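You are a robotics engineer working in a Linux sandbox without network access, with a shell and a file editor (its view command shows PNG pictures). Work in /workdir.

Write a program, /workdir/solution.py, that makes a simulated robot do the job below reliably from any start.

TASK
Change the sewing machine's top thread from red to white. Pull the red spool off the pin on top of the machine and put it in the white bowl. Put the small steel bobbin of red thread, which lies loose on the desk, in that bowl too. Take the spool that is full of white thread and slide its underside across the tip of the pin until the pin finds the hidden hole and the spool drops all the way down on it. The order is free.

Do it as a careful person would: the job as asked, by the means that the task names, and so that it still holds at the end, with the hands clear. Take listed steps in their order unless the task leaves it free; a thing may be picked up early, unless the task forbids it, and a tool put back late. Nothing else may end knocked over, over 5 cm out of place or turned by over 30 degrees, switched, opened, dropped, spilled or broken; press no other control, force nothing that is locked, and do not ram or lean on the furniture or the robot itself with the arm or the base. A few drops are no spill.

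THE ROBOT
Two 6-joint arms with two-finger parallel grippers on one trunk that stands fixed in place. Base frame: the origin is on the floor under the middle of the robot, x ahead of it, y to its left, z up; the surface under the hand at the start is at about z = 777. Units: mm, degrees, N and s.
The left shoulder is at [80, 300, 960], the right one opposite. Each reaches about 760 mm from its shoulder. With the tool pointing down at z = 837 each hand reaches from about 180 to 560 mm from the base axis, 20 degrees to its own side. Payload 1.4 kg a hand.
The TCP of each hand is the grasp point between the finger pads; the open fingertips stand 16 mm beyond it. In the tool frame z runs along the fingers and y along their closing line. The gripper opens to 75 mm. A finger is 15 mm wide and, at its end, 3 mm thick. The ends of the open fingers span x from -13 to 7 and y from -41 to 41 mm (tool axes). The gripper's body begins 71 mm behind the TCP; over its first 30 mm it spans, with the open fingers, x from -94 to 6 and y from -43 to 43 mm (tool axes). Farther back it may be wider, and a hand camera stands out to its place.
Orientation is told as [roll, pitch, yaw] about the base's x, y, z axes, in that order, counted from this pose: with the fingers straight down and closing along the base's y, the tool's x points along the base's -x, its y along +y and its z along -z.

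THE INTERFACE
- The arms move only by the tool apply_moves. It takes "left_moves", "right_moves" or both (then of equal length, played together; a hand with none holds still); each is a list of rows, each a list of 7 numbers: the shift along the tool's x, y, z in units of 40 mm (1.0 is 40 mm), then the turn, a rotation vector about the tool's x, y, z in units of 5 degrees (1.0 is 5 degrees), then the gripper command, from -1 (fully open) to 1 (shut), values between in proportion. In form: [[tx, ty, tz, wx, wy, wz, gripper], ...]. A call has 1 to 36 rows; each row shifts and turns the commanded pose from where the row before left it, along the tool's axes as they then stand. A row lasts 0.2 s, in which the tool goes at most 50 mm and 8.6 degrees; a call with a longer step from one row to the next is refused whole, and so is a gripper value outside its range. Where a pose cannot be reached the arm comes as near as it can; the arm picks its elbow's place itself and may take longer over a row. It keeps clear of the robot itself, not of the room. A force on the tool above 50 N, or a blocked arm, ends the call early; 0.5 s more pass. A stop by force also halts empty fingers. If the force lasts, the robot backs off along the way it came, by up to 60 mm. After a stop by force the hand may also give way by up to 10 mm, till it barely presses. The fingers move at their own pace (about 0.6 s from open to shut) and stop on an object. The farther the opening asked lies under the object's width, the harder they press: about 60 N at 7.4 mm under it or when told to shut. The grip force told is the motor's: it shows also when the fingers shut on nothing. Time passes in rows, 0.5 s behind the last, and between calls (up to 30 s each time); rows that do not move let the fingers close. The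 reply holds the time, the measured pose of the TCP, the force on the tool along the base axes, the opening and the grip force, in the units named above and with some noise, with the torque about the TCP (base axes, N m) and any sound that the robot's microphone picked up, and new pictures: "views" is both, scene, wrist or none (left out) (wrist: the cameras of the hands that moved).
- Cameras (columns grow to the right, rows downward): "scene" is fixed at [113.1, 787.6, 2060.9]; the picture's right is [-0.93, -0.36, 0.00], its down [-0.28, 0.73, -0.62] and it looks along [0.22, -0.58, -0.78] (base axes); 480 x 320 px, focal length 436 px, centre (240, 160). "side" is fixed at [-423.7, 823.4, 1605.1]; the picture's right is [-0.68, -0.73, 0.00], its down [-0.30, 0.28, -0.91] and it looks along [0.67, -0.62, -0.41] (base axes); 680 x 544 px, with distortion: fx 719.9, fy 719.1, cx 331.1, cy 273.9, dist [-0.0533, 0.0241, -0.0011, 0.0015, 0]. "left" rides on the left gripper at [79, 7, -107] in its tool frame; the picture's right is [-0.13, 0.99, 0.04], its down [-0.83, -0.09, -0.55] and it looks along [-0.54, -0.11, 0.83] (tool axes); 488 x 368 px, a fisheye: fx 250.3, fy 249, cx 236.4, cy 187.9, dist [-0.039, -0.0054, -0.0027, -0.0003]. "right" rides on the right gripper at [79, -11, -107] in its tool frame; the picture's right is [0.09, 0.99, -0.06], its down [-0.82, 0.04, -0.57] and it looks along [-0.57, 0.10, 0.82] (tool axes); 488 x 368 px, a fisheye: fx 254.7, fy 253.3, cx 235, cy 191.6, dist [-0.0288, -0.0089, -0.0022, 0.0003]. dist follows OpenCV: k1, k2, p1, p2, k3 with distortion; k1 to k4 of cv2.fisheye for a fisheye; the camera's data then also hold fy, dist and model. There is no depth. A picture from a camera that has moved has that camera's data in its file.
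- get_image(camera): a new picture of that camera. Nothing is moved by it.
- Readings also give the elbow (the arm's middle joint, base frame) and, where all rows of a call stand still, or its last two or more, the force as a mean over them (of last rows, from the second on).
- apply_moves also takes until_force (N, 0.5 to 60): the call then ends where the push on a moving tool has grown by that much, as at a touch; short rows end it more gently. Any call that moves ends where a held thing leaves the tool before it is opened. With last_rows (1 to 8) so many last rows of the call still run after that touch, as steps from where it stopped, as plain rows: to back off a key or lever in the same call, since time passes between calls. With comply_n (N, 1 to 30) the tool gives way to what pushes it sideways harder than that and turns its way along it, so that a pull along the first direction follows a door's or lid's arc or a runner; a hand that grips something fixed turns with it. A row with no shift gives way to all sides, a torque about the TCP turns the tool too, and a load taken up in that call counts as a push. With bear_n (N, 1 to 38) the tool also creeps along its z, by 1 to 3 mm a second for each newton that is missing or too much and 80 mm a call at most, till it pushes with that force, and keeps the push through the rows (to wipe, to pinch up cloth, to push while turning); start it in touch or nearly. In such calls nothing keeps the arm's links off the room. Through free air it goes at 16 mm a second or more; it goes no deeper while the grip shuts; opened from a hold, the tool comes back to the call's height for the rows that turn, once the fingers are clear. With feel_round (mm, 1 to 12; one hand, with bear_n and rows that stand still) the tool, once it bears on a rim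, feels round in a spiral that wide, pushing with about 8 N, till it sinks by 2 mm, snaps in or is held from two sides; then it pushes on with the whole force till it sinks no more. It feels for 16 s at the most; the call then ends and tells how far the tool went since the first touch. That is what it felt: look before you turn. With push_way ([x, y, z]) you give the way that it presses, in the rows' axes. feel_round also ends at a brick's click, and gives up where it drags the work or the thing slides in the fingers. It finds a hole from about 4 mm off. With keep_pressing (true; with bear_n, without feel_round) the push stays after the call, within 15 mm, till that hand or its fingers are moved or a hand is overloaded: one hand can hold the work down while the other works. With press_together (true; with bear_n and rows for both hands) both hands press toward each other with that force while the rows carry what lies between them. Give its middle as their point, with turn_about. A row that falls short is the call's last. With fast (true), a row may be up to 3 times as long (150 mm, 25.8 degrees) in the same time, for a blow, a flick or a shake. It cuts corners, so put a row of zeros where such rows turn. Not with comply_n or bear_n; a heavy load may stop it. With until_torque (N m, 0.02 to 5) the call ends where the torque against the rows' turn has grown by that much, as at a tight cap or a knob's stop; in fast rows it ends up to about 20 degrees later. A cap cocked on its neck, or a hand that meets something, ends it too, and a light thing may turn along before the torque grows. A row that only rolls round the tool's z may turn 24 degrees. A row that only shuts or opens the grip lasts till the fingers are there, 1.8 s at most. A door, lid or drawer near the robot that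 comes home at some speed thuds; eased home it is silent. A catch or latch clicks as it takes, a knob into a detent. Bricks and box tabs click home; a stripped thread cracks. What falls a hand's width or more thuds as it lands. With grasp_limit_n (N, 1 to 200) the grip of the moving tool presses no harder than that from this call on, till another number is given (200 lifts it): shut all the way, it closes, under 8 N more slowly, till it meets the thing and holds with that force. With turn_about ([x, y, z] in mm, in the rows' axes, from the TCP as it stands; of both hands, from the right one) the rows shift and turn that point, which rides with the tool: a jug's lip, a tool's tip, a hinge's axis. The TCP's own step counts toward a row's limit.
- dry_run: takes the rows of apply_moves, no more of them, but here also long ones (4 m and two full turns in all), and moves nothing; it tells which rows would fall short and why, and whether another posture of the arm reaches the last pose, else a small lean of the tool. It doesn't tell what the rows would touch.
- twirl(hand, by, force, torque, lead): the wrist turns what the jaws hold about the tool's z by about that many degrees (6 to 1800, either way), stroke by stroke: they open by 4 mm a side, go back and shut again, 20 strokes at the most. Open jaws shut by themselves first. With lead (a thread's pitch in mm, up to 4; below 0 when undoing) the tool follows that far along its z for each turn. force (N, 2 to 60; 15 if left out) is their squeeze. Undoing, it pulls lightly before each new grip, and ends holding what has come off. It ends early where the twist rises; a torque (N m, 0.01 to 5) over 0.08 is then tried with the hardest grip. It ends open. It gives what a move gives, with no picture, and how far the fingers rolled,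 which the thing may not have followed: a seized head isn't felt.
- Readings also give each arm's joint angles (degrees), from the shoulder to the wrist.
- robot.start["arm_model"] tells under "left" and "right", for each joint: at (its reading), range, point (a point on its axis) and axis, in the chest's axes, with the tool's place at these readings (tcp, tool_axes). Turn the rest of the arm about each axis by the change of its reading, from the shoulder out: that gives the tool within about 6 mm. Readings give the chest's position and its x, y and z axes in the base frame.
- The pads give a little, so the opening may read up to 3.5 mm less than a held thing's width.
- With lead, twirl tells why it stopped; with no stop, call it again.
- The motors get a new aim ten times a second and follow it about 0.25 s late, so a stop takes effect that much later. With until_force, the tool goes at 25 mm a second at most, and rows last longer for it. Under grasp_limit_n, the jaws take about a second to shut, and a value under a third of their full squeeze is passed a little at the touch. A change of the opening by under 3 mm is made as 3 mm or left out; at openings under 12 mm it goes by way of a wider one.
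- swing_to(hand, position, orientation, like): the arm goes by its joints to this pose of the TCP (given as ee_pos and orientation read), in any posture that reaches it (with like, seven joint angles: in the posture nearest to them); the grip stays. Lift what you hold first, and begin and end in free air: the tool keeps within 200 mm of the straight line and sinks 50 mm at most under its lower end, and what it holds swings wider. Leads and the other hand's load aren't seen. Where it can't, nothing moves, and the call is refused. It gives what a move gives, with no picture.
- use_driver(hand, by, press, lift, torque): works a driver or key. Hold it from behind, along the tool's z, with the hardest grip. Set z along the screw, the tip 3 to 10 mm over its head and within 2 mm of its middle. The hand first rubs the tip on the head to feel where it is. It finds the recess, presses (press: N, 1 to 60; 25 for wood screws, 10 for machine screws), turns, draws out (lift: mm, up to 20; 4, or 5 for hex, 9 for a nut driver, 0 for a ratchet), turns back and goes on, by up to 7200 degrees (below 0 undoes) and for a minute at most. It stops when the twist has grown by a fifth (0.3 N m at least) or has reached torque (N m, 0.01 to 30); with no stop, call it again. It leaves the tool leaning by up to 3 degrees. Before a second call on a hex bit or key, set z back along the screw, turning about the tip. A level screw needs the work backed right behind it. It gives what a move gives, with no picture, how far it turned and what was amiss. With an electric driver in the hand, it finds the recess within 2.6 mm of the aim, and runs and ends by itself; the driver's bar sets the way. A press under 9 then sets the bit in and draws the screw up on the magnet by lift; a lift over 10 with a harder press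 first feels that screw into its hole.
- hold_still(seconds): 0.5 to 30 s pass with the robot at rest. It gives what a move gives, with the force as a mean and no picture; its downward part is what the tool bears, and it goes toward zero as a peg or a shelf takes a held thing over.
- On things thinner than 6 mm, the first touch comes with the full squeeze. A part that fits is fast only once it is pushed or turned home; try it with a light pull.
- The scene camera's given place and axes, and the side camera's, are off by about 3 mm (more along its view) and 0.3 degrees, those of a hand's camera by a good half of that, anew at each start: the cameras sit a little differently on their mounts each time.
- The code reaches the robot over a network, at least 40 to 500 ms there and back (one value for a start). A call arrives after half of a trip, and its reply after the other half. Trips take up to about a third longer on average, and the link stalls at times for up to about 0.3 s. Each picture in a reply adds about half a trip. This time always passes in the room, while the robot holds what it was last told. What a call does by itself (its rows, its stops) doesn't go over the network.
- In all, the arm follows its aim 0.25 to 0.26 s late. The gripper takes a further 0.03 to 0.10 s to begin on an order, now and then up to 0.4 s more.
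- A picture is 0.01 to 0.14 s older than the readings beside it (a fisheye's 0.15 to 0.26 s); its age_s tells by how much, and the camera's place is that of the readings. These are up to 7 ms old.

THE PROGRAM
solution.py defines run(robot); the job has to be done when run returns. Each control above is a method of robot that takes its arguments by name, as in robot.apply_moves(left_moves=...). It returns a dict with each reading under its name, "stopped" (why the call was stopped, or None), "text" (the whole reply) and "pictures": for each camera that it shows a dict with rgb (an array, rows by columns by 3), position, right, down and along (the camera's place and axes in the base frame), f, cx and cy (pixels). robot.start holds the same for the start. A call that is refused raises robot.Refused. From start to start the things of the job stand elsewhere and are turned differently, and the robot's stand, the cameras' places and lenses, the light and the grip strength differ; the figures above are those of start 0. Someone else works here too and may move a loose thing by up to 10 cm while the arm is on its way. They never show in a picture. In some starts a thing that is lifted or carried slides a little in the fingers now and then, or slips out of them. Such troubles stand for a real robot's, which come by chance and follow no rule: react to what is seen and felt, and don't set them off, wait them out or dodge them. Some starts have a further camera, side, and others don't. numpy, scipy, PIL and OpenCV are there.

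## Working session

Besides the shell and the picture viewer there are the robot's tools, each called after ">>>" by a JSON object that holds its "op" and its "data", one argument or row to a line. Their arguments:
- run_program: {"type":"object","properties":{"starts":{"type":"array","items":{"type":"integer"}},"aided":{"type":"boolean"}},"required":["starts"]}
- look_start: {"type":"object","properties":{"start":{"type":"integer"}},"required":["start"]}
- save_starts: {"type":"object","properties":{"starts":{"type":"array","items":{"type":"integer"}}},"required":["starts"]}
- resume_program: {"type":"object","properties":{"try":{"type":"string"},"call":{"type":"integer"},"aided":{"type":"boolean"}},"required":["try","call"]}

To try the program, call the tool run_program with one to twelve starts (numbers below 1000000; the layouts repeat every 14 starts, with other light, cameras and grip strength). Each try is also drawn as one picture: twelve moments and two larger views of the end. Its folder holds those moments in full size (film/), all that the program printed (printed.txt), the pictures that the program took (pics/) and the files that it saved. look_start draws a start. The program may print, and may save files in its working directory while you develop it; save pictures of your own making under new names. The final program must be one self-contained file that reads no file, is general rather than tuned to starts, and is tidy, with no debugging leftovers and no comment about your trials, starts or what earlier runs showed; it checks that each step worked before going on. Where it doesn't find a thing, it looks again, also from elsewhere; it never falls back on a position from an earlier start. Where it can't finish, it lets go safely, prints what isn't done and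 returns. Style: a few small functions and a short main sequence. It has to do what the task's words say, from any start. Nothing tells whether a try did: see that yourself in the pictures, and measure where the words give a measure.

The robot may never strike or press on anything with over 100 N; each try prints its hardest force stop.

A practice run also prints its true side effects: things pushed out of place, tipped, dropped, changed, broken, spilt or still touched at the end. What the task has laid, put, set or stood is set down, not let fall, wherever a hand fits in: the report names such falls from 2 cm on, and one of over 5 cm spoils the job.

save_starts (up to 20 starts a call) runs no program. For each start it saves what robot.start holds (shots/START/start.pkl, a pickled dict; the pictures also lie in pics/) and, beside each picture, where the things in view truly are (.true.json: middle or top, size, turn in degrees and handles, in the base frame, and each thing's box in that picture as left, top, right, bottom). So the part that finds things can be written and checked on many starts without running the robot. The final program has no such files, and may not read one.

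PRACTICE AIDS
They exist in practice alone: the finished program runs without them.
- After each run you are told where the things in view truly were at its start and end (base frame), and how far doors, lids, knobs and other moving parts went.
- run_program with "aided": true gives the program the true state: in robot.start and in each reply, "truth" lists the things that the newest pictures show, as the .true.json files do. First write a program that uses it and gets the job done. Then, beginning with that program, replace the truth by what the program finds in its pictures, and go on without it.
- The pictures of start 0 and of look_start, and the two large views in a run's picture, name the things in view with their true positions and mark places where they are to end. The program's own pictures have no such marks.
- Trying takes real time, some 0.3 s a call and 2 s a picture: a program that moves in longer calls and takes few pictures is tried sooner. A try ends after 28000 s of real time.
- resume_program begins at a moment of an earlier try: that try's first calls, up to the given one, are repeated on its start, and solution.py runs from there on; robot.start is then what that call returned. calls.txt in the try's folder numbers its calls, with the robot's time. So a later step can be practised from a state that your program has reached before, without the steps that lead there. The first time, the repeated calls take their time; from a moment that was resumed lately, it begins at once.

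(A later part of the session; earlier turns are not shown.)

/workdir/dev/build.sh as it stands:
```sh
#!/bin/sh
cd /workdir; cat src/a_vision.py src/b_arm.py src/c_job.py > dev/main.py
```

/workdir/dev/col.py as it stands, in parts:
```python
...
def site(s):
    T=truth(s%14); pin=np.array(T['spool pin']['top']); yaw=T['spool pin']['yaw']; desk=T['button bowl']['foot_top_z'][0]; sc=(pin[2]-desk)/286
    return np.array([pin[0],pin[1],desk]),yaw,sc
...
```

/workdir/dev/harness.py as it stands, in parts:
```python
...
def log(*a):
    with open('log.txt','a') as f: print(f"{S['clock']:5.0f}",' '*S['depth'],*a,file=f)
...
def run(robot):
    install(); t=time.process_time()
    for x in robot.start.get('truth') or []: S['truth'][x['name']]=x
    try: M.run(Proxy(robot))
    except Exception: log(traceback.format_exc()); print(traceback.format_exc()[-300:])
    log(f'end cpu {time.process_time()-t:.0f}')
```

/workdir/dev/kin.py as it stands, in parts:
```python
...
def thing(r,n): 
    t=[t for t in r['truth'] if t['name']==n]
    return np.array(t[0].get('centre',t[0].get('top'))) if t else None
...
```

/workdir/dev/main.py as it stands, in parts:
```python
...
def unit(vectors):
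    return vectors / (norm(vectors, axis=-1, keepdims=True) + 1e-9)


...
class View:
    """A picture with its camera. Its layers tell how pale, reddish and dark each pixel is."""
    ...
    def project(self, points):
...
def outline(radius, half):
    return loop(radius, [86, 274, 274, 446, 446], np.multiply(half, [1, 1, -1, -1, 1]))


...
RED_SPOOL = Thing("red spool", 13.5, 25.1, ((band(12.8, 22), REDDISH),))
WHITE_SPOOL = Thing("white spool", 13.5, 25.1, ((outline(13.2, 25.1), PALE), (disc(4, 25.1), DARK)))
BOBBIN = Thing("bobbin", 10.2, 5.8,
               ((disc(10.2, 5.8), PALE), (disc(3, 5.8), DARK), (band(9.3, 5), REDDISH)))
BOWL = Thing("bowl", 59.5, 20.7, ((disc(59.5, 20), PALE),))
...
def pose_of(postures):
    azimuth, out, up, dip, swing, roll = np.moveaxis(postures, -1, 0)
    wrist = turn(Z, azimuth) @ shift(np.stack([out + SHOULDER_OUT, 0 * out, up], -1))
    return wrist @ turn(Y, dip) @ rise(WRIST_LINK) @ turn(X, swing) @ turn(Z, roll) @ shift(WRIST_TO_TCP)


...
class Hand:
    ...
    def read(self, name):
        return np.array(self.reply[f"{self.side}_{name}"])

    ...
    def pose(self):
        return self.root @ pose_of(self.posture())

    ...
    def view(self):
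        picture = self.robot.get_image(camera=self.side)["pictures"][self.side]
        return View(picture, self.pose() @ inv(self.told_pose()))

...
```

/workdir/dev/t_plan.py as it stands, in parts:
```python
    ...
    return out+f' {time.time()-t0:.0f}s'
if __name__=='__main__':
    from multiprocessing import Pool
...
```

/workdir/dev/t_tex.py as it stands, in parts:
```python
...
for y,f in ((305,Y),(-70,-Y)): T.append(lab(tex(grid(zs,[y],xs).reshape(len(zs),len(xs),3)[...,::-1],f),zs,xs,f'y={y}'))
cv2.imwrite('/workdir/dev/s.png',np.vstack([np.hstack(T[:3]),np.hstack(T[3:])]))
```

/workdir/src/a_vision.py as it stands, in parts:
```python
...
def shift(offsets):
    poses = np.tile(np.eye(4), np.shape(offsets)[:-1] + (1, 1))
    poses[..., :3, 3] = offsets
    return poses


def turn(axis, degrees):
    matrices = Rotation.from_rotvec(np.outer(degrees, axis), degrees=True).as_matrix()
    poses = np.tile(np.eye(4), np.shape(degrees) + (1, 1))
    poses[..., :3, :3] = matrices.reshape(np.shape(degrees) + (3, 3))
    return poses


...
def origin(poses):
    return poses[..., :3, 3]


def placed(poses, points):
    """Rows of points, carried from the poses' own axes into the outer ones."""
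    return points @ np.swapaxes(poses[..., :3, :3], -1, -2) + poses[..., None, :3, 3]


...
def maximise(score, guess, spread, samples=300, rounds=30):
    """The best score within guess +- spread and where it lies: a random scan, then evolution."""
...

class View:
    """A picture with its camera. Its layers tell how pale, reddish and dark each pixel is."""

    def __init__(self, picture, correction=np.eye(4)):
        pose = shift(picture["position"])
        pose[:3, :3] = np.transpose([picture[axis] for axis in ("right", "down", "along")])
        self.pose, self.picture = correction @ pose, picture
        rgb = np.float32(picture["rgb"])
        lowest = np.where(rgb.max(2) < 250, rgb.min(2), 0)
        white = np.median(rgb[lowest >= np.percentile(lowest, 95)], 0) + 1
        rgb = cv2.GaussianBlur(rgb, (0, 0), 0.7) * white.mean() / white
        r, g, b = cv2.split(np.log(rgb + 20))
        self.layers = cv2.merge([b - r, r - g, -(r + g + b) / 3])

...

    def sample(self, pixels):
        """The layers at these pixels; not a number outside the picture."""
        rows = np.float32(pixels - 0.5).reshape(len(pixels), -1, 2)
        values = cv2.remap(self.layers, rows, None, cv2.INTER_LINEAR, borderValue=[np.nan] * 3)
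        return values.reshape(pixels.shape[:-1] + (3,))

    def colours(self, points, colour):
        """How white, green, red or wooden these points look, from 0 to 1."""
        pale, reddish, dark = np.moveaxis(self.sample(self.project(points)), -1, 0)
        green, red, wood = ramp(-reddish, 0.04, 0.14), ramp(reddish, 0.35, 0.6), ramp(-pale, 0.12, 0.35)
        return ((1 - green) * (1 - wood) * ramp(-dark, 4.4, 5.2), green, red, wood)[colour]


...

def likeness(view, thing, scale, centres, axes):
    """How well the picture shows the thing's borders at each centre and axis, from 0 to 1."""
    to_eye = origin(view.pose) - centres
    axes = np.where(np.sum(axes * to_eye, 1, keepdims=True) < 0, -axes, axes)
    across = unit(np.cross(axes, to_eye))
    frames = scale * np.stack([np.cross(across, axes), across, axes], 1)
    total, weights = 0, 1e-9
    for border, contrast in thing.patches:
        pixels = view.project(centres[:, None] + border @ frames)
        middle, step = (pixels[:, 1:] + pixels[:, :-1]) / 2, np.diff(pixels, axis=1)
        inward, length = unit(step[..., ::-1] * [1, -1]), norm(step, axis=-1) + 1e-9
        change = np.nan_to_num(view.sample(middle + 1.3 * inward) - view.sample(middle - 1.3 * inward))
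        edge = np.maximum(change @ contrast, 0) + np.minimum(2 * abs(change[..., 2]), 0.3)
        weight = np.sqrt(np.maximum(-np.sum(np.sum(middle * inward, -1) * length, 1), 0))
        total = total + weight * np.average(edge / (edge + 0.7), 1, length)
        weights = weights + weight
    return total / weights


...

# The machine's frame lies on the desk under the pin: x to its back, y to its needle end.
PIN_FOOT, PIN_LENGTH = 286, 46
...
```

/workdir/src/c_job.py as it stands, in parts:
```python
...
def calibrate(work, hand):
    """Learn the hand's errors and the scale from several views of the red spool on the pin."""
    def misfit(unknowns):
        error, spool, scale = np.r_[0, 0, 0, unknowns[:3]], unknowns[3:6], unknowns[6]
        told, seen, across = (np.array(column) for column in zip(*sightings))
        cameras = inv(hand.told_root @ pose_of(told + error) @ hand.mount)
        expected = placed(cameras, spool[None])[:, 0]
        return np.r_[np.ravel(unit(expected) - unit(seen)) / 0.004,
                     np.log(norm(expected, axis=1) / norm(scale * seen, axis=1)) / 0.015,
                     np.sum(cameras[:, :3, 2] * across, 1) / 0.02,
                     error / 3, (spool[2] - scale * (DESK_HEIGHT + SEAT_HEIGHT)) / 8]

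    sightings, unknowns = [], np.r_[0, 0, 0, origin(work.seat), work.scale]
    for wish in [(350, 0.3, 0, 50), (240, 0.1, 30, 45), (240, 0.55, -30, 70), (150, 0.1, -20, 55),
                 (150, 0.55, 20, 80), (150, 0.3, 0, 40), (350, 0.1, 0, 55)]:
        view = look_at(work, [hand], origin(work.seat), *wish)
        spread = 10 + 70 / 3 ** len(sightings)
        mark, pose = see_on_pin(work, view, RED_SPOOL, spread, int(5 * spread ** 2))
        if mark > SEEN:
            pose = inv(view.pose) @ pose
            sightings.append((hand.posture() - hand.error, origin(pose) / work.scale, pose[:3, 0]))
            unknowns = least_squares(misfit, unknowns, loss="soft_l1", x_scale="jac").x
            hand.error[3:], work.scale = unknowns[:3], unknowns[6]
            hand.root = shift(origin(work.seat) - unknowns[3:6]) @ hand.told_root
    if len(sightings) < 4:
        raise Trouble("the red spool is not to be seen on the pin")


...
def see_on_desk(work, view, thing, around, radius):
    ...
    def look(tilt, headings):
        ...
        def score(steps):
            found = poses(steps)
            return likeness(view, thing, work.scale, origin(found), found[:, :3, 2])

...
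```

>>> {"op": "run_program", "data": {
  "starts": [3,0],
  "aided": true
}}

```text
start 3: the program ran to its end; ended at 155 s after 63 calls; force stops 0; side effects: none; picture: runs/010_start3/film.png
truly, at the start (base frame, mm): red thread spool middle [530.0, -67.0, 988.0], turned -5.0 degrees; button bowl middle [399.0, -346.0, 719.0], turned -14.0 degrees; red bobbin middle [322.0, -146.0, 705.0], turned 58.0 degrees; white thread spool middle [356.0, 50.0, 723.0], turned -52.0 degrees; spool pin top [530.0, -67.0, 965.0], turned -5.0 degrees; reverse button middle [488.0, 177.0, 895.0], slid to -0.0 (shut 0.0, open 3.0); start button middle [488.0, 177.0, 858.0], slid to -0.0 (shut 0.0, open 3.0); bobbin cover middle [480.0, 175.0, 768.0], slid to 0.0 (shut 0.0, open 30.0); hand wheel middle [513.0, -148.0, 912.0], turned to 0.0 degrees (shut 0.0, open 360.0); needle bar middle [546.0, 168.0, 829.0], slid to 0.1 (shut 0.0, open 26.0); soft tape measure middle [303.0, 290.0, 700.0], its own corners [[247.0, -405.0, 700.0], [374.0, 983.0, 700.0], [359.0, 984.0, 700.0], [232.0, -404.0, 700.0]], 100% lying open; blue test strip middle [443.0, 399.0, 700.0], its own corners [[368.0, 357.0, 700.0], [516.0, 357.0, 700.0], [518.0, 440.0, 700.0], [369.0, 440.0, 700.0]], 100% lying open; presser foot middle [558.0, 168.0, 798.0], slid to 7.4 (shut 0.0, open 7.0); stitch pattern dial middle [449.0, -66.0, 897.0], turned to -35.0 degrees (shut -35.0, open 35.0); sewing machine power switch middle [483.0, -133.0, 728.0], slid to 0.0 (shut 0.0, open 9.0); stitch length dial middle [449.0, -66.0, 825.0], turned to -20.0 degrees (shut -60.0, open 60.0)
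truly, at the end (base frame, mm): red thread spool middle [530.0, -67.0, 988.0], turned -5.0 degrees; button bowl middle [399.0, -346.0, 719.0], turned -14.0 degrees; red bobbin middle [389.0, -145.0, 705.0], turned 67.0 degrees; white thread spool middle [356.0, 50.0, 723.0], turned -52.0 degrees; spool pin top [530.0, -67.0, 965.0], turned -5.0 degrees; sewing machine power switch middle [483.0, -133.0, 728.0], slid to 0.0 (shut 0.0, open 9.0); speed slider middle [437.0, -40.0, 742.0], slid to 0.0 (shut 0.0, open 37.0); stitch length dial middle [449.0, -66.0, 825.0], turned to -20.0 degrees (shut -60.0, open 60.0); stitch pattern dial middle [449.0, -66.0, 897.0], turned to -35.0 degrees (shut -35.0, open 35.0); hand wheel middle [513.0, -148.0, 912.0], turned to 0.0 degrees (shut 0.0, open 360.0); sewing machine middle [531.0, 45.0, 856.0], turned -95.0 degrees; sewing machine cord middle [625.0, -288.0, 730.0]; reverse button middle [488.0, 177.0, 895.0], slid to -0.0 (shut 0.0, open 3.0); start button middle [488.0, 177.0, 858.0], slid to -0.0 (shut 0.0, open 3.0); bobbin cover middle [480.0, 175.0, 768.0], slid to 0.0 (shut 0.0, open 30.0); presser foot middle [558.0, 168.0, 798.0], slid to 7.4 (shut 0.0, open 7.0)
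truly, parts that move: reverse button slides from 0 (shut) to 3 (open) mm: -0 at the start, -0 to -0 on the way, -0 at the end; start button slides from 0 (shut) to 3 (open) mm: -0 at the start, -0 to -0 on the way, -0 at the end; bobbin cover slides from 0 (shut) to 30 (open) mm: 0 at the start, 0 to 0 on the way, 0 at the end; hand wheel turns from 0 (shut) to 360 (open) degrees: 0 at the start, 0 to 0 on the way, 0 at the end; needle bar slides from 0 (shut) to 26 (open) mm: 0.1 at the start, 0.1 to 0.1 on the way, 0.1 at the end; presser foot slides from 0 (shut) to 7 (open) mm: 7.4 at the start, 7.4 to 7.4 on the way, 7.4 at the end; stitch pattern dial turns from -35 (shut) to 35 (open) degrees: -35 at the start, -35 to -35 on the way, -35 at the end; sewing machine power switch slides from 0 (shut) to 9 (open) mm: 0 at the start, 0 to 0 on the way, 0 at the end
^^^^^^^
  File "/workdir/dev/main.py", line 692, in pick
    check_grip(work, hand, thing)
    ~~~~~~~~~~^^^^^^^^^^^^^^^^^^^
  File "/workdir/dev/main.py", line 674, in check_grip
    raise Trouble(f"the {thing.name} is not in the {hand.side} hand")
main.Trouble: the bobbin is not in the right hand

start 0: the program ran to its end; ended at 139 s after 66 calls; force stops 0; side effects: none; picture: runs/010_start0/film.png
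truly, at the start (base frame, mm): red thread spool middle [607.0, 18.0, 1099.0], turned -2.0 degrees; button bowl middle [505.0, -251.0, 799.0], turned -78.0 degrees; red bobbin middle [454.0, -43.0, 783.0], turned 15.0 degrees; white thread spool middle [459.0, 370.0, 803.0], turned 83.0 degrees; spool pin top [607.0, 18.0, 1073.0], turned -2.0 degrees; bobbin cover middle [534.0, 286.0, 853.0], slid to 0.0 (shut 0.0, open 33.0); soft tape measure middle [329.0, 401.0, 778.0], its own corners [[316.0, -379.0, 778.0], [358.0, 1180.0, 778.0], [341.0, 1180.0, 778.0], [299.0, -379.0, 778.0]], 100% lying open; start button middle [543.0, 288.0, 954.0], slid to -0.0 (shut 0.0, open 3.0); reverse button middle [543.0, 288.0, 995.0], slid to -0.0 (shut 0.0, open 3.0); needle bar middle [608.0, 282.0, 921.0], slid to 0.1 (shut 0.0, open 29.0); presser foot middle [622.0, 283.0, 887.0], slid to 8.3 (shut 0.0, open 8.0); presser foot lever middle [623.0, 205.0, 957.0], turned to 38.0 degrees (shut 0.0, open 38.0); blue test strip middle [477.0, 533.0, 778.0], its own corners [[396.0, 480.0, 778.0], [562.0, 491.0, 778.0], [558.0, 584.0, 778.0], [392.0, 573.0, 778.0]], 100% lying open; sewing machine middle [600.0, 144.0, 951.0], turned -92.0 degrees; speed slider middle [502.0, 42.0, 824.0], slid to 0.0 (shut 0.0, open 42.0); sewing machine power switch middle [560.0, -59.0, 808.0], slid to 0.0 (shut 0.0, open 10.0)
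truly, at the end (base frame, mm): red thread spool middle [607.0, 18.0, 1099.0], turned -2.0 degrees; button bowl middle [505.0, -251.0, 799.0], turned -78.0 degrees; red bobbin middle [420.0, 21.0, 783.0], turned 11.0 degrees; white thread spool middle [459.0, 370.0, 803.0], turned 83.0 degrees; spool pin top [607.0, 18.0, 1073.0], turned -2.0 degrees; speed slider middle [502.0, 42.0, 824.0], slid to 0.0 (shut 0.0, open 42.0); stitch length dial middle [517.0, 14.0, 917.0], turned to -20.0 degrees (shut -60.0, open 60.0); sewing machine power switch middle [560.0, -59.0, 808.0], slid to 0.0 (shut 0.0, open 10.0); reverse button middle [543.0, 288.0, 995.0], slid to -0.0 (shut 0.0, open 3.0); stitch pattern dial middle [517.0, 14.0, 998.0], turned to -35.0 degrees (shut -35.0, open 35.0); start button middle [543.0, 288.0, 954.0], slid to -0.0 (shut 0.0, open 3.0); sewing machine middle [600.0, 144.0, 951.0], turned -92.0 degrees; hand wheel middle [595.0, -73.0, 1014.0], turned to 0.0 degrees (shut 0.0, open 360.0); bobbin cover middle [534.0, 286.0, 853.0], slid to 0.0 (shut 0.0, open 33.0); presser foot lever middle [623.0, 205.0, 957.0], turned to 38.0 degrees (shut 0.0, open 38.0); presser foot middle [622.0, 283.0, 887.0], slid to 8.3 (shut 0.0, open 8.0)
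truly, parts that move: bobbin cover slides from 0 (shut) to 33 (open) mm: 0 at the start, 0 to 0 on the way, 0 at the end; start button slides from 0 (shut) to 3 (open) mm: -0 at the start, -0 to -0 on the way, -0 at the end; reverse button slides from 0 (shut) to 3 (open) mm: -0 at the start, -0 to -0 on the way, -0 at the end; needle bar slides from 0 (shut) to 29 (open) mm: 0.1 at the start, 0.1 to 0.1 on the way, 0.1 at the end; presser foot slides from 0 (shut) to 8 (open) mm: 8.3 at the start, 8.3 to 8.3 on the way, 8.3 at the end; presser foot lever turns from 0 (shut) to 38 (open) degrees: 38 at the start, 38 to 38 on the way, 38 at the end; speed slider slides from 0 (shut) to 42 (open) mm: 0 at the start, 0 to 0 on the way, 0 at the end; sewing machine power switch slides from 0 (shut) to 10 (open) mm: 0 at the start, 0 to 0 on the way, 0 at the end
^^^^^^^
  File "/workdir/dev/main.py", line 692, in pick
    check_grip(work, hand, thing)
    ~~~~~~~~~~^^^^^^^^^^^^^^^^^^^
  File "/workdir/dev/main.py", line 674, in check_grip
    raise Trouble(f"the {thing.name} is not in the {hand.side} hand")
main.Trouble: the bobbin is not in the right hand
```

```bash
cd /workdir; grep -v '^ *File\|^    ' runs/010_start3/log.txt | cut -c1-170; grep 'machine\|calibrated\|desk\|end' runs/010_start0/log.txt | cut -c1-150
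```

```text
   19   fit v1 red spool 0.75 off [-4.7 34.8 -4. ] turn 1.5 dist 399
   24   fit v2 red spool 0.76 off [-28.  -21.2  11.9] turn -0.5 dist 226
   30   fit v3 red spool 0.75 off [  6.1  17.7 -10.9] turn 1.6 dist 269
   34   fit v4 red spool 0.76 off [2.8 0.9 0.6] turn -0.1 dist 190
   39   fit v5 red spool 0.76 off [-0.3 -3.7  0.7] turn -1.2 dist 151
   44   fit v6 red spool 0.76 off [-2.3  1.1 -0.2] turn -0.8 dist 190
   47   fit v7 red spool 0.76 off [-0.8 10.1  0.4] turn -0.8 dist 373
   47  calibrated left [ 0.1 -0.2 -2.3] spool [533.2 -66.  988.9] scale 0.861
   47  calibrate right
   56   fit v8 red spool 0.76 off [-9.7 18.5  7.3] turn 2.1 dist 378
   60   fit v9 red spool 0.77 off [-26.5 -19.3   6.4] turn -0.6 dist 232
   66   fit v10 red spool 0.77 off [11.5 10.5 -6.4] turn 1.4 dist 259
   70   fit v11 red spool 0.78 off [ 1.8 -0.9  0.9] turn 0.9 dist 210
   75   fit v12 red spool 0.76 off [-2.   0.3  0.5] turn -0.3 dist 154
   80   fit v13 red spool 0.75 off [ 1.5  0.1 -0.1] turn 0.2 dist 174
   83   fit v14 red spool 0.77 off [ 0.2  9.9 -4.3] turn 0.3 dist 335
   83  calibrated right [ 0.8 -0.9 -3.6] spool [527.7 -69.5 988.7] scale 0.862
   83  survey
  105   desk v15 bobbin 0.62 [ 316.3 -168.6  712.8] tilt 0 hd -10 off [-34.6 144.2] dz -1.8
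  105   desk v16 bobbin 0.60 [ 317.5 -161.1  716.7] tilt 0 hd -3 off [-61.1 -27.2] dz 2.1
  105   desk v17 bobbin 0.42 [463.2 215.7 721.4] tilt 90 hd 134 off [ 56.9 170.7] dz 3.0
  105   desk v18 bobbin 0.41 [473.3 167.4 715.4] tilt 90 hd 82 off [ 39.3 -56.5] dz -3.0
  105   desk v15 bowl 0.64 [ 387.4 -352.9  729.3] tilt 0 hd -14 off [ 36.5 -40.1] dz 1.9
  105   desk v16 bowl 0.32 [ 438.5 -102.3  725.3] tilt 0 hd 12 off [59.9 31.6] dz -2.1
  105   desk v17 bowl 0.37 [517.5 203.1 725.5] tilt 0 hd -8 off [111.2 158.2] dz -2.0
  105   desk v18 bowl 0.29 [478.4 191.7 730.4] tilt 0 hd -12 off [ 44.3 -32.1] dz 3.0
  105   desk v15 white spool 0.39 [ 464.6 -137.9  718.3] tilt 90 hd 173 off [113.7 174.9] dz -3.0
  105   desk v16 white spool 0.66 [345.4  18.9 731.2] tilt 0 hd -3 off [-33.2 152.8] dz -0.0
  105   desk v17 white spool 0.70 [352.7  31.4 734.2] tilt 0 hd 14 off [-53.7 -13.5] dz 3.0
  105   desk v18 white spool 0.59 [349.3  58.1 733.8] tilt 0 hd -1 off [ -84.8 -165.8] dz 2.5
  105  put_in_bowl bobbin
  105   fetch bobbin
  105    grip? 0.50 r [ 312.3 -170.8  725.5] tilt 20 hd 30
  105    pick bobbin
  105     grip? 0.50 r [ 312.3 -170.8  725.5] tilt 20 hd 30
  130     move r [ 312.3 -170.8  787.5] tilt 20 hd 30 err [-1.2  1.6  0.4] F [ 0.8 -0.2  2.3] gap 51.9
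  130     desk v19 bobbin 0.64 [ 313.8 -162.8  711.6] tilt 0 hd 12 off [-2.5  5.7] dz -3.0
  130     grip? 0.86 r [ 309.9 -165.3  724.3] tilt 20 hd 32
  133     move r [ 309.9 -165.3  786.3] tilt 20 hd 32 err [-0.9 -1.2 -1.4] F [-0.3 -0.4  0.5] gap 51.9
  133     desk v20 bobbin 0.63 [ 313.9 -162.7  711.6] tilt 0 hd 15 off [0.1 0.1] dz -3.0
  133     grip? 0.81 r [ 310.2 -165.4  724.3] tilt 20 hd 35
  136     move r [ 310.2 -165.4  755.3] tilt 20 hd 35 err [2.2 1.1 2. ] F [-1.4  0.3  2.9] gap 51.9
  136     desk v21 bobbin 0.55 [ 361.6 -163.9  711.6] tilt 0 hd 14 off [47.6 -1.2] dz -3.0
  136     grip? 0.64 r [ 356.4 -166.3  723.8] tilt 25 hd 24
  141     move r [ 356.4 -166.3  785.8] tilt 25 hd 24 err [-1.3 -1.1 -1.2] F [-2.8 -2.   0.4] gap 51.9
  141     desk v22 bobbin 0.63 [ 376.6 -163.1  711.6] tilt 0 hd -2 off [15.1  0.8] dz -3.0
  141     grip? 0.75 r [ 371.6 -165.8  723.8] tilt 25 hd 28
  144     move r [ 371.6 -165.8  785.8] tilt 25 hd 28 err [1.8 0.5 1. ] F [-0.5  0.7  1.1] gap 51.9
  144     desk v23 bobbin 0.62 [ 378.8 -163.2  711.6] tilt 0 hd -15 off [ 2.2 -0.1] dz -3.0
  144     grip? 0.86 r [ 373.7 -165.6  723.8] tilt 25 hd 25
  147     move r [ 373.7 -165.6  754.8] tilt 25 hd 25 err [-0.4  1.   1.7] F [-0.2  0.2  1.6] gap 51.9
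  147     desk v24 bobbin 0.61 [ 375.6 -165.1  711.6] tilt 0 hd -0 off [-3.2 -1.8] dz -3.0
  147     grip? 0.77 r [ 370.7 -167.9  723.8] tilt 25 hd 30
  152     move r [ 370.7 -167.9  723.8] tilt 25 hd 30 err [-0.2  0.5 -1. ] F [-0.6  0.3 -0.1] gap 51.9
  155     grip r 0 gap 0.0 33.4
  155     TROUBLE pick the bobbin is not in the right hand
  155  Traceback (most recent call last):
main.Trouble: the bobbin is not in the right hand

  155  end cpu 32
    8  machine [ 611.2   15.3 1089.8] tilt 0 hd -3 scale 1.027 true [607.0, 18.0, 1099.0] -2.0
   41  calibrated left [ 2.3 -1.3 -0.1] spool [ 603.3   21.4 1102.4] scale 0.995
   72  calibrated right [-2.6 -0.4  1.2] spool [ 617.1   17.7 1101.9] scale 0.974
   92   desk v15 bowl 0.62 [ 490.2 -258.2  806. ] tilt 0 hd 1 off [60.6  9.1] dz -1.0
   92   desk v16 bowl 0.62 [ 491.1 -239.1  808.5] tilt 0 hd 15 off [  50.2 -176. ] dz 1.5
   92   desk v17 bowl 0.26 [525.2 246.9 807.4] tilt 0 hd -11 off [ 72.9 105.7] dz 0.4
   92   desk v18 bowl 0.27 [428.4 470.2 804.7] tilt 0 hd -14 off [-35.2 124.8] dz -2.3
   92   desk v15 white spool 0.36 [ 547.  -217.6  797. ] tilt 90 hd 132 off [117.4  49.7] dz -3.0
   92   desk v16 white spool 0.43 [507.9 -25.1 802.8] tilt 90 hd 89 off [66.9 38. ] dz 2.9
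   92   desk v17 white spool 0.48 [503.7  -1.8 803. ] tilt 90 hd 87 off [  51.4 -143. ] dz 3.0
   92   desk v18 white spool 0.71 [444.  366.3 809.4] tilt 0 hd 11 off [-19.6  20.9] dz -1.8
   92   desk v15 bobbin 0.37 [ 486.5 -202.6  789.5] tilt 0 hd -15 off [56.9 64.7] dz -2.9
   92   desk v16 bobbin 0.62 [448.3 -52.  789.5] tilt 0 hd -0 off [ 7.3 11.1] dz -3.0
   92   desk v17 bobbin 0.65 [444.3 -29.3 789.5] tilt 0 hd 2 off [  -8.  -170.5] dz -2.9
   92   desk v18 bobbin 0.37 [389.6 469.5 795.2] tilt 0 hd -6 off [-74.  124.1] dz 2.7
  113     desk v19 bobbin 0.61 [445.2 -48.1 789.5] tilt 0 hd -5 off [  0.9 -18.7] dz -3.0
  116     desk v20 bobbin 0.61 [446.  -51.4 789.5] tilt 0 hd 4 off [ 0.8 -3.3] dz -3.0
  120     desk v21 bobbin 0.57 [411.7   0.8 789.5] tilt 0 hd -6 off [-34.3  52.2] dz -3.0
  125     desk v22 bobbin 0.60 [412.   12.3 789.5] tilt 0 hd 9 off [ 0.2 11.5] dz -3.0
  128     desk v23 bobbin 0.61 [413.3  12.9 789.5] tilt 0 hd -12 off [1.3 0.6] dz -3.0
  132     desk v24 bobbin 0.58 [410.3   8.  789.5] tilt 0 hd 2 off [-2.9 -4.9] dz -3.0
  139  end cpu 27
```

```bash
cd /workdir; cat > dev/crop.py <<'EOF'
"""crop.py run n... : zoomed crops around each fit of these views"""
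import sys,pickle,glob; sys.path.insert(0,'/workdir/dev')
from main import *
TH={t.name:t for t in (RED_SPOOL,WHITE_SPOOL,BOBBIN,BOWL)}
def calls(run):
    f=open(f'{run}/calls.pkl','rb')
    while True:
        try: yield pickle.load(f)
        except EOFError: return
def load(run,n):
    d=pickle.load(open(f'{run}/v_{n:03d}.pkl','rb')); v=View(d['picture']); v.pose=d['pose']; v.d=d; return v
def tile(v,thing,scale,pose,text,size=300):
    c=pose[:3,3]; a=pose[:3,2]; e=v.pose[:3,3]-c; a=a if a@e>0 else -a; y=unit(np.cross(a,e)); F=scale*np.stack([np.cross(y,a),y,a])
    O=v.project(c+outline(thing.radius,thing.half)@F); m=(O.max(0)+O.min(0))/2; k=size/(1.6*np.ptp(O,axis=0).max())
    A=np.array([[k,0,size/2-k*(m[0]-.5)],[0,k,size/2-k*(m[1]-.5)]]); im=cv2.warpAffine(v.picture['rgb'][...,::-1].copy(),A,(size,size),flags=cv2.INTER_CUBIC)
    for b,*_ in thing.patches:
        for p in (v.project(c+b@F)-m)*k+size/2: cv2.circle(im,(int(p[0]),int(p[1])),1,(0,255,0),-1)
    cv2.putText(im,text,(3,14),0,.45,(255,0,0)); return im
def sheet(T,cols=5,out='/workdir/dev/s.png'):
    T=list(T)
    while len(T)%cols: T.append(0*T[0])
    cv2.imwrite(out,np.vstack([np.hstack(T[i:i+cols]) for i in range(0,len(T),cols)]))
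if __name__=='__main__':
    run=glob.glob(f'/workdir/runs/*{sys.argv[1]}')[-1]; ns=[int(x) for x in sys.argv[2:]]
    sheet([tile(load(run,c[1]),TH[c[2]],c[3],c[-1][1],f'v{c[1]} {c[2]} {c[-1][0]:.2f}') for c in calls(run) if c[1] in ns])
EOF
python3 dev/crop.py 010_start3 1 2 3 5 6 16 19 24
```

```text
(no output)
```

View /workdir/dev/s.png

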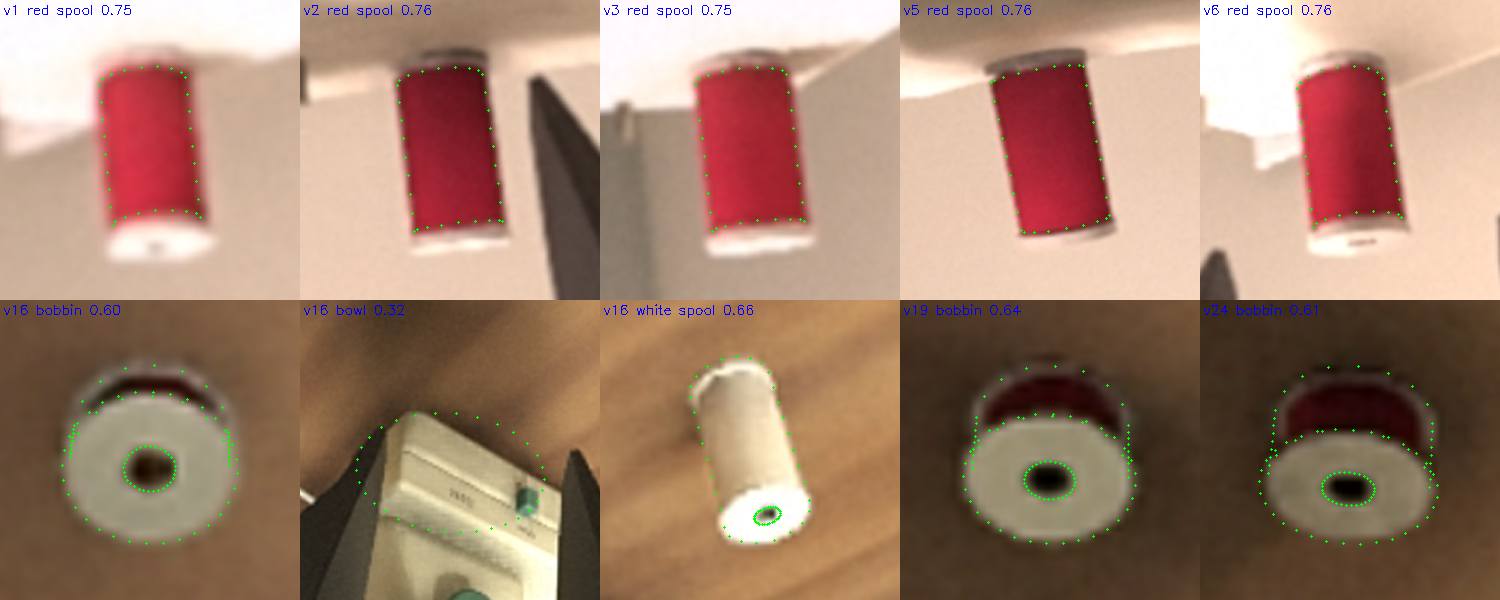

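```bash
cd /workdir; python3 - <<'EOF'
s=open('src/a_vision.py').read()
s=s.replace('''        rgb = cv2.GaussianBlur(rgb, (0, 0), 0.7) * white.mean() / white
        r, g, b = cv2.split(np.log(rgb + 20))
''','''        self.rgb = cv2.GaussianBlur(rgb, (0, 0), 0.7) * white.mean() / white
        r, g, b = cv2.split(np.log(self.rgb + 20))
''')
i=s.index("    def sample(self"); j=s.index("    def colours(")
s=s[:i]+s[j:]
s=s.replace("class View:",'''def sample(image, pixels):
    """The image at these pixels; not a number outside it."""
    rows = np.float32(pixels - 0.5).reshape(len(pixels), -1, 2)
    values = cv2.remap(image, rows, None, cv2.INTER_LINEAR, borderValue=[np.nan] * 3)
    return values.reshape(pixels.shape[:-1] + (3,))


class View:''').replace("self.sample(self.project(points))","sample(self.layers, self.project(points))")
i=s.index("def likeness("); j=s.index("# The machine's frame lies")
s=s[:i]+'''def colour_edge(view, pixels, inward, contrast):
    """The strength of an edge of the expected kind; it tells things apart, also in shadow."""
    change = sample(view.layers, pixels + 1.3 * inward) - sample(view.layers, pixels - 1.3 * inward)
    return np.maximum(change @ contrast, 0) + np.minimum(2 * abs(change[..., 2]), 0.3)


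def plain_edge(view, pixels, inward, _):
    """The strength of any edge; it peaks right on the border."""
    return norm(sample(view.rgb, pixels + 0.7 * inward) - sample(view.rgb, pixels - 0.7 * inward), axis=-1) / 100


def likeness(view, thing, scale, poses, strength=colour_edge):
    """How well the picture shows the thing's borders at each pose, from 0 to 1."""
    to_eye, axes = origin(view.pose - poses), poses[:, :3, 2]
    axes = np.where(np.sum(axes * to_eye, 1, keepdims=True) < 0, -axes, axes)
    across = unit(np.cross(axes, to_eye))
    frames = scale * np.stack([np.cross(across, axes), across, axes], 1)
    total, weights = 0, 1e-9
    for border, contrast in thing.patches:
        pixels = view.project(origin(poses)[:, None] + border @ frames)
        middle, step = (pixels[:, 1:] + pixels[:, :-1]) / 2, np.diff(pixels, axis=1)
        inward, length = unit(step[..., ::-1] * [1, -1]), norm(step, axis=-1) + 1e-9
        edge = np.nan_to_num(strength(view, middle, inward, contrast))
        weight = np.sqrt(np.maximum(-np.sum(np.sum(middle * inward, -1) * length, 1), 0))
        total = total + weight * np.average(edge / (edge + 0.7), 1, length)
        weights = weights + weight
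    return total / weights


def fit(view, thing, scale, guess, spread, samples=300, strength=colour_edge):
    """Likeness and pose of the thing, sought along the guess's x, y, z and turned about its y."""
    def poses(steps):
        return guess @ shift(steps[..., :3]) @ turn(Y, steps[..., 3])

    mark, step = maximise(lambda steps: likeness(view, thing, scale, poses(steps), strength), 0, spread, samples)
    return mark, poses(step)


'''+s[j:]
open('src/a_vision.py','w').write(s)
s=open('src/c_job.py').read()
s=s.replace('''            found = poses(steps)
            return likeness(view, thing, work.scale, origin(found), found[:, :3, 2])''','''            return likeness(view, thing, work.scale, poses(steps))''')
open('src/c_job.py','w').write(s)
EOF
sh dev/build.sh; cat > dev/t_cal.py <<'EOF'
from crop import *
from col import site
np.set_printoptions(precision=2,suppress=True,linewidth=220)
for run in sys.argv[1:]:
    run=glob.glob(f'/workdir/runs/*{run}')[-1]; S={}
    for c in calls(run):
        if c[0]!='fit': break
        v=load(run,c[1]); m,p=fit(v,RED_SPOOL,c[3],c[-1][1],[3,40,15,3],1500,plain_edge); m,p=fit(v,RED_SPOOL,c[3],p,[1,5,2,1],300,plain_edge); p=inv(v.pose)@p
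        S.setdefault(v.d['side'],[]).append((v.d['told'],origin(p)/c[3],p[:3,0],inv(v.d['tool'])@v.pose)); T=v.d['truth']
    o,yaw,sc=site(int(run.split('start')[1])); print(run[-12:],'true scale %.3f'%sc,T['red thread spool']['centre'],T['red thread spool']['size'])
    for side,L in S.items():
        told,seen,across,mount=(np.array(c) for c in zip(*L)); root=shift([60,300 if side=='left' else -300,960])
        def misfit(u,prior,wb):
            cam=inv(root@pose_of(told+np.r_[0,0,0,u[:3]])@mount); ex=placed(cam,u[None,3:6])[:,0]; d=norm(ex,axis=1)
            return np.r_[np.ravel((unit(ex)-unit(seen))[:,:2])/0.004,(np.log(d/norm(u[6]*seen,axis=1))+u[7]*d/250/16)/0.01,np.sum(cam[:,:3,2]*across,1)/0.02,u[:3]/3,prior*(u[5]-u[6]*1061)/8,u[7]*wb]
        for prior,wb in ((0,0.1),(0,100),(1,3)):
            r=least_squares(misfit,np.r_[0,0,0,T['red thread spool']['centre'],1,0],args=(prior,wb),x_scale='jac'); sd=np.sqrt(np.diag(inv(r.jac.T@r.jac)))
            print(' ',side,r.x,'%.3f'%r.x[6],'cost %.1f'%r.cost,'sd',sd[[0,1,2,6,7]])
        n=len(L); print('   res',r.fun[:2*n].round(1),r.fun[2*n:3*n].round(1),r.fun[3*n:4*n].round(1))
EOF
cd dev; python3 t_cal.py 010_start3 010_start0
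```

```text
s/010_start3 true scale 0.927 [530.0, -67.0, 988.0] [25.0, 25.0, 46.0]
  left [ -0.02  -0.1   -2.21 533.26 -66.86 989.65   0.93   0.64] 0.930 cost 11.9 sd [0.27 0.25 0.32 0.01 0.21]
  left [  0.1   -0.01  -2.2  532.12 -66.48 989.34   0.89   0.  ] 0.892 cost 16.6 sd [0.27 0.24 0.31 0.   0.01]
  left [ -0.01  -0.1   -2.21 533.36 -66.93 989.61   0.93   0.59] 0.929 cost 13.6 sd [0.27 0.24 0.32 0.01 0.11]
   res [ 1.7  0.3 -0.4 -0.2 -1.3  0.6  1.9 -0.9  0.6 -0.  -2.8  0.5 -0.1 -0.3] [-0.   0.9 -0.4 -0.8  0.8 -0.7 -0.3] [-0.3  0.8 -0.4  0.5  0.8  0.9  0.3]
  right [  0.6   -0.87  -3.61 528.05 -68.99 989.21   0.91   0.37] 0.911 cost 9.2 sd [0.27 0.25 0.32 0.01 0.23]
  right [  0.67  -0.81  -3.61 527.6  -69.56 989.1    0.89   0.  ] 0.890 cost 10.6 sd [0.26 0.25 0.32 0.   0.01]
  right [  0.55  -0.93  -3.62 528.62 -68.4  989.2    0.92   0.54] 0.925 cost 11.6 sd [0.26 0.25 0.32 0.01 0.12]
   res [-1.4  0.7  0.4  0.3 -0.4 -0.1  0.8 -0.3 -1.2 -1.   2.1  0.3  0.1  0.5] [-0.6 -1.2  1.3  0.8 -1.2 -0.7  0.3] [ 0.3  0.7 -0.2 -0.1  0.6 -0.4 -0.1]
s/010_start0 true scale 1.035 [607.0, 18.0, 1099.0] [28.0, 28.0, 52.0]
  left [   2.27   -1.36   -0.3   603.16   21.73 1103.13    1.05    0.63] 1.052 cost 12.1 sd [0.39 0.3  0.32 0.02 0.23]
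  left [   2.69   -1.19   -0.3   599.58   22.56 1101.38    1.      0.  ] 1.002 cost 15.9 sd [0.36 0.29 0.32 0.01 0.01]
  left [   2.38   -1.32   -0.3   602.28   21.92 1102.66    1.04    0.46] 1.039 cost 13.4 sd [0.36 0.29 0.32 0.01 0.11]
   res [ 1.1  0.5  0.2  1.6 -0.4  0.6  2.1 -0.3  0.6 -1.4 -2.7 -0.4 -0.9  0.4] [-1.2  0.6 -0.4  0.4 -0.1  0.1  0.4] [-0.4  0.9 -0.2  0.2  0.8  0.6  0.1]
  right [  -2.67   -0.35    1.31  616.45   16.96 1102.41    1.01    0.13] 1.006 cost 7.9 sd [0.39 0.3  0.32 0.02 0.22]
  right [  -2.61   -0.32    1.33  616.02   16.56 1102.12    1.      0.  ] 0.996 cost 8.1 sd [0.37 0.3  0.32 0.01 0.01]
  right [  -2.85   -0.45    1.22  618.09   18.43 1103.14    1.03    0.41] 1.032 cost 10.4 sd [0.38 0.3  0.32 0.01 0.11]
   res [-0.1 -0.1 -0.8 -0.4  0.2  0.5  2.7  0.1 -0.2  0.1 -1.2 -0.5 -0.6  0.3] [-0.6  0.4  0.4  0.3 -1.9 -0.5  0.7] [-0.2  0.2 -0.8 -0.1  0.4 -0.3  0.6]
```

```bash
cd /workdir/dev; sed -i 's/v=load(run,c\[1\]); m,p/v=load(run,c[1]); v.rgb=cv2.GaussianBlur(np.float32(255*(v.picture["rgb"]\/255)**G),(0,0),0.7); m,p/; s/^for run in sys.argv\[1:\]:/G=float(sys.argv[1])\nfor run in sys.argv[2:]:/; /res.,r.fun/d; s/,.sd.,sd\[\[0,1,2,6,7\]\]//' t_cal.py; python3 t_cal.py 2.2 010_start3 010_start0; python3 - <<'EOF'
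from crop import *
np.set_printoptions(linewidth=200)
for run,n in (('/workdir/runs/010_start3',5),('/workdir/runs/010_start0',12)):
  c=[c for c in calls(run) if c[1]==n][0]; v=load(run,n); u=v.project(origin(c[-1][1])[None])[0].astype(int)
  print(v.picture['rgb'][u[1],u[0]-28:u[0]-14,1],v.picture['rgb'][u[1],u[0]+14:u[0]+28,1])
EOF
```

```text
s/010_start3 true scale 0.927 [530.0, -67.0, 988.0] [25.0, 25.0, 46.0]
  left [ -0.65  -0.31  -2.13 536.96 -68.11 992.76   0.99   0.83] 0.995 cost 23.4
  left [ -0.5   -0.19  -2.13 535.44 -67.64 992.32   0.94   0.  ] 0.941 cost 31.4
  left [ -0.52  -0.19  -2.12 535.21 -67.43 992.49   0.95   0.19] 0.948 cost 30.3
  right [  0.26  -0.55  -3.81 530.11 -69.89 990.8    0.94   0.43] 0.937 cost 14.1
  right [  0.34  -0.49  -3.81 529.58 -70.54 990.65   0.91   0.  ] 0.912 cost 15.9
  right [  0.27  -0.54  -3.81 530.06 -69.98 990.76   0.93   0.34] 0.933 cost 14.7
s/010_start0 true scale 1.035 [607.0, 18.0, 1099.0] [28.0, 28.0, 52.0]
  left [   2.39   -1.38   -0.32  602.6    22.05 1102.68    1.05    0.42] 1.047 cost 11.8
  left [   2.66   -1.26   -0.32  600.2    22.61 1101.5     1.01    0.  ] 1.014 cost 13.5
  left [   2.45   -1.35   -0.32  602.05   22.17 1102.38    1.04    0.31] 1.038 cost 12.3
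  right [  -2.67   -0.32    1.37  616.44   16.86 1102.39    1.     -0.24] 0.996 cost 7.1
  right [  -2.79   -0.37    1.33  617.23   17.57 1102.92    1.01   -0.  ] 1.013 cost 7.7
  right [  -2.91   -0.45    1.25  618.55   18.75 1103.41    1.03    0.17] 1.032 cost 10.0
[200 200 201 203 201 202 203 192 143  82  46  40  40  40] [ 25  25  25  24  46 109 174 203 207 204 203 202 202 202]
[143 144 141 142 145 131  77  31  27  31  30  31  32  29] [ 45  44  48  48  49  47  52  86 117 123 123 126 123 122]
```

```bash
cd /workdir/dev; sed 's/,plain_edge)/)/g; s/((0,0.1),(0,100),(1,3))/((0,0.1),(1,0.3))/' t_cal.py > /tmp/t_cal2.py; PYTHONPATH=. python3 /tmp/t_cal2.py 1 010_start3 010_start0
```

```text
Traceback (most recent call last):
  File "/tmp/t_cal2.py", line 1, in <module>
    from crop import *
  File "/workdir/dev/crop.py", line 3, in <module>
    from main import *
  File "/workdir/dev/main.py", line 8, in <module>
    import cv2
ModuleNotFoundError: No module named 'cv2'
```

```bash
cd /workdir/dev; cp /tmp/t_cal2.py .; python3 t_cal2.py 1 010_start3 010_start0
```

```text
s/010_start3 true scale 0.927 [530.0, -67.0, 988.0] [25.0, 25.0, 46.0]
  left [ -0.03  -0.21  -2.14 533.64 -66.53 989.48   0.93   1.55] 0.932 cost 10.2
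  left [ -0.03  -0.21  -2.14 533.67 -66.54 989.48   0.93   1.56] 0.932 cost 10.3
  right [  0.62  -0.85  -3.63 527.96 -69.22 988.92   0.91   1.03] 0.907 cost 9.5
  right [  0.56  -0.91  -3.64 528.58 -68.55 988.97   0.93   1.32] 0.927 cost 10.7
s/010_start0 true scale 1.035 [607.0, 18.0, 1099.0] [28.0, 28.0, 52.0]
  left [   2.32   -1.43   -0.23  603.11   22.08 1102.67    1.04    0.98] 1.040 cost 12.0
  left [   2.33   -1.42   -0.23  603.03   22.1  1102.64    1.04    0.97] 1.039 cost 12.1
  right [  -2.63   -0.28    1.29  616.25   16.53 1102.06    0.99    0.58] 0.993 cost 6.4
  right [  -2.9    -0.41    1.16  618.52   18.55 1103.22    1.03    1.03] 1.032 cost 9.5
```

```bash
cd /workdir; python3 - <<'EOF'
s=open('src/a_vision.py').read()
i=s.index("def colour_edge("); j=s.index("def likeness(")
s=s[:i]+s[j:]
s=s.replace(", strength=colour_edge","").replace(", poses(steps), strength)",", poses(steps))")
s=s.replace('''        edge = np.nan_to_num(strength(view, middle, inward, contrast))
''','''        change = sample(view.layers, middle + 1.3 * inward) - sample(view.layers, middle - 1.3 * inward)
        edge = np.nan_to_num(np.maximum(change @ contrast, 0) + np.minimum(2 * abs(change[..., 2]), 0.3))
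''')
open('src/a_vision.py','w').write(s)
s=open('src/c_job.py').read()
s=s.replace("error, spool, scale = np.r_[0, 0, 0, unknowns[:3]], unknowns[3:6], unknowns[6]","error, spool, (scale, blur) = np.r_[0, 0, 0, unknowns[:3]], unknowns[3:6], unknowns[6:]")
s=s.replace("np.log(norm(expected, axis=1) / norm(scale * seen, axis=1)) / 0.015,","(norm(expected, axis=1) * (1 / norm(seen, axis=1) + blur / 4000) - scale) / 0.012,")
s=s.replace("error / 3, (spool","error / 3, (blur - 1.1) / 0.4, (spool").replace("origin(work.seat), work.scale]","origin(work.seat), work.scale, 1]")
open('src/c_job.py','w').write(s)
EOF
sh dev/build.sh; cat > dev/show.sh <<'EOF'
#!/bin/sh
# show.sh START [grep pattern to drop]
d=$(ls -d /workdir/runs/*_start$1 | tail -1); echo $d
awk '/calibrate /{c=1} /calibrated/{c=0} /survey/{s=1} /put_|fetch/{s=0} !(c&&/fit/) && !(s&&/desk/&&/ 0\.[0-4]. /)' $d/log.txt | grep -v '^ *File\|^      \|^    [a-zA-Z_~]\|^$' | grep -v "${2:-zzzz}" | sed 's/  */ /g' | cut -c1-${3:-190}
EOF
chmod +x dev/show.sh; sed -i 's/print(traceback.format_exc()\[-300:\])/print(traceback.format_exc()[-80:])/' dev/harness.py
```

```text
(no output)
```

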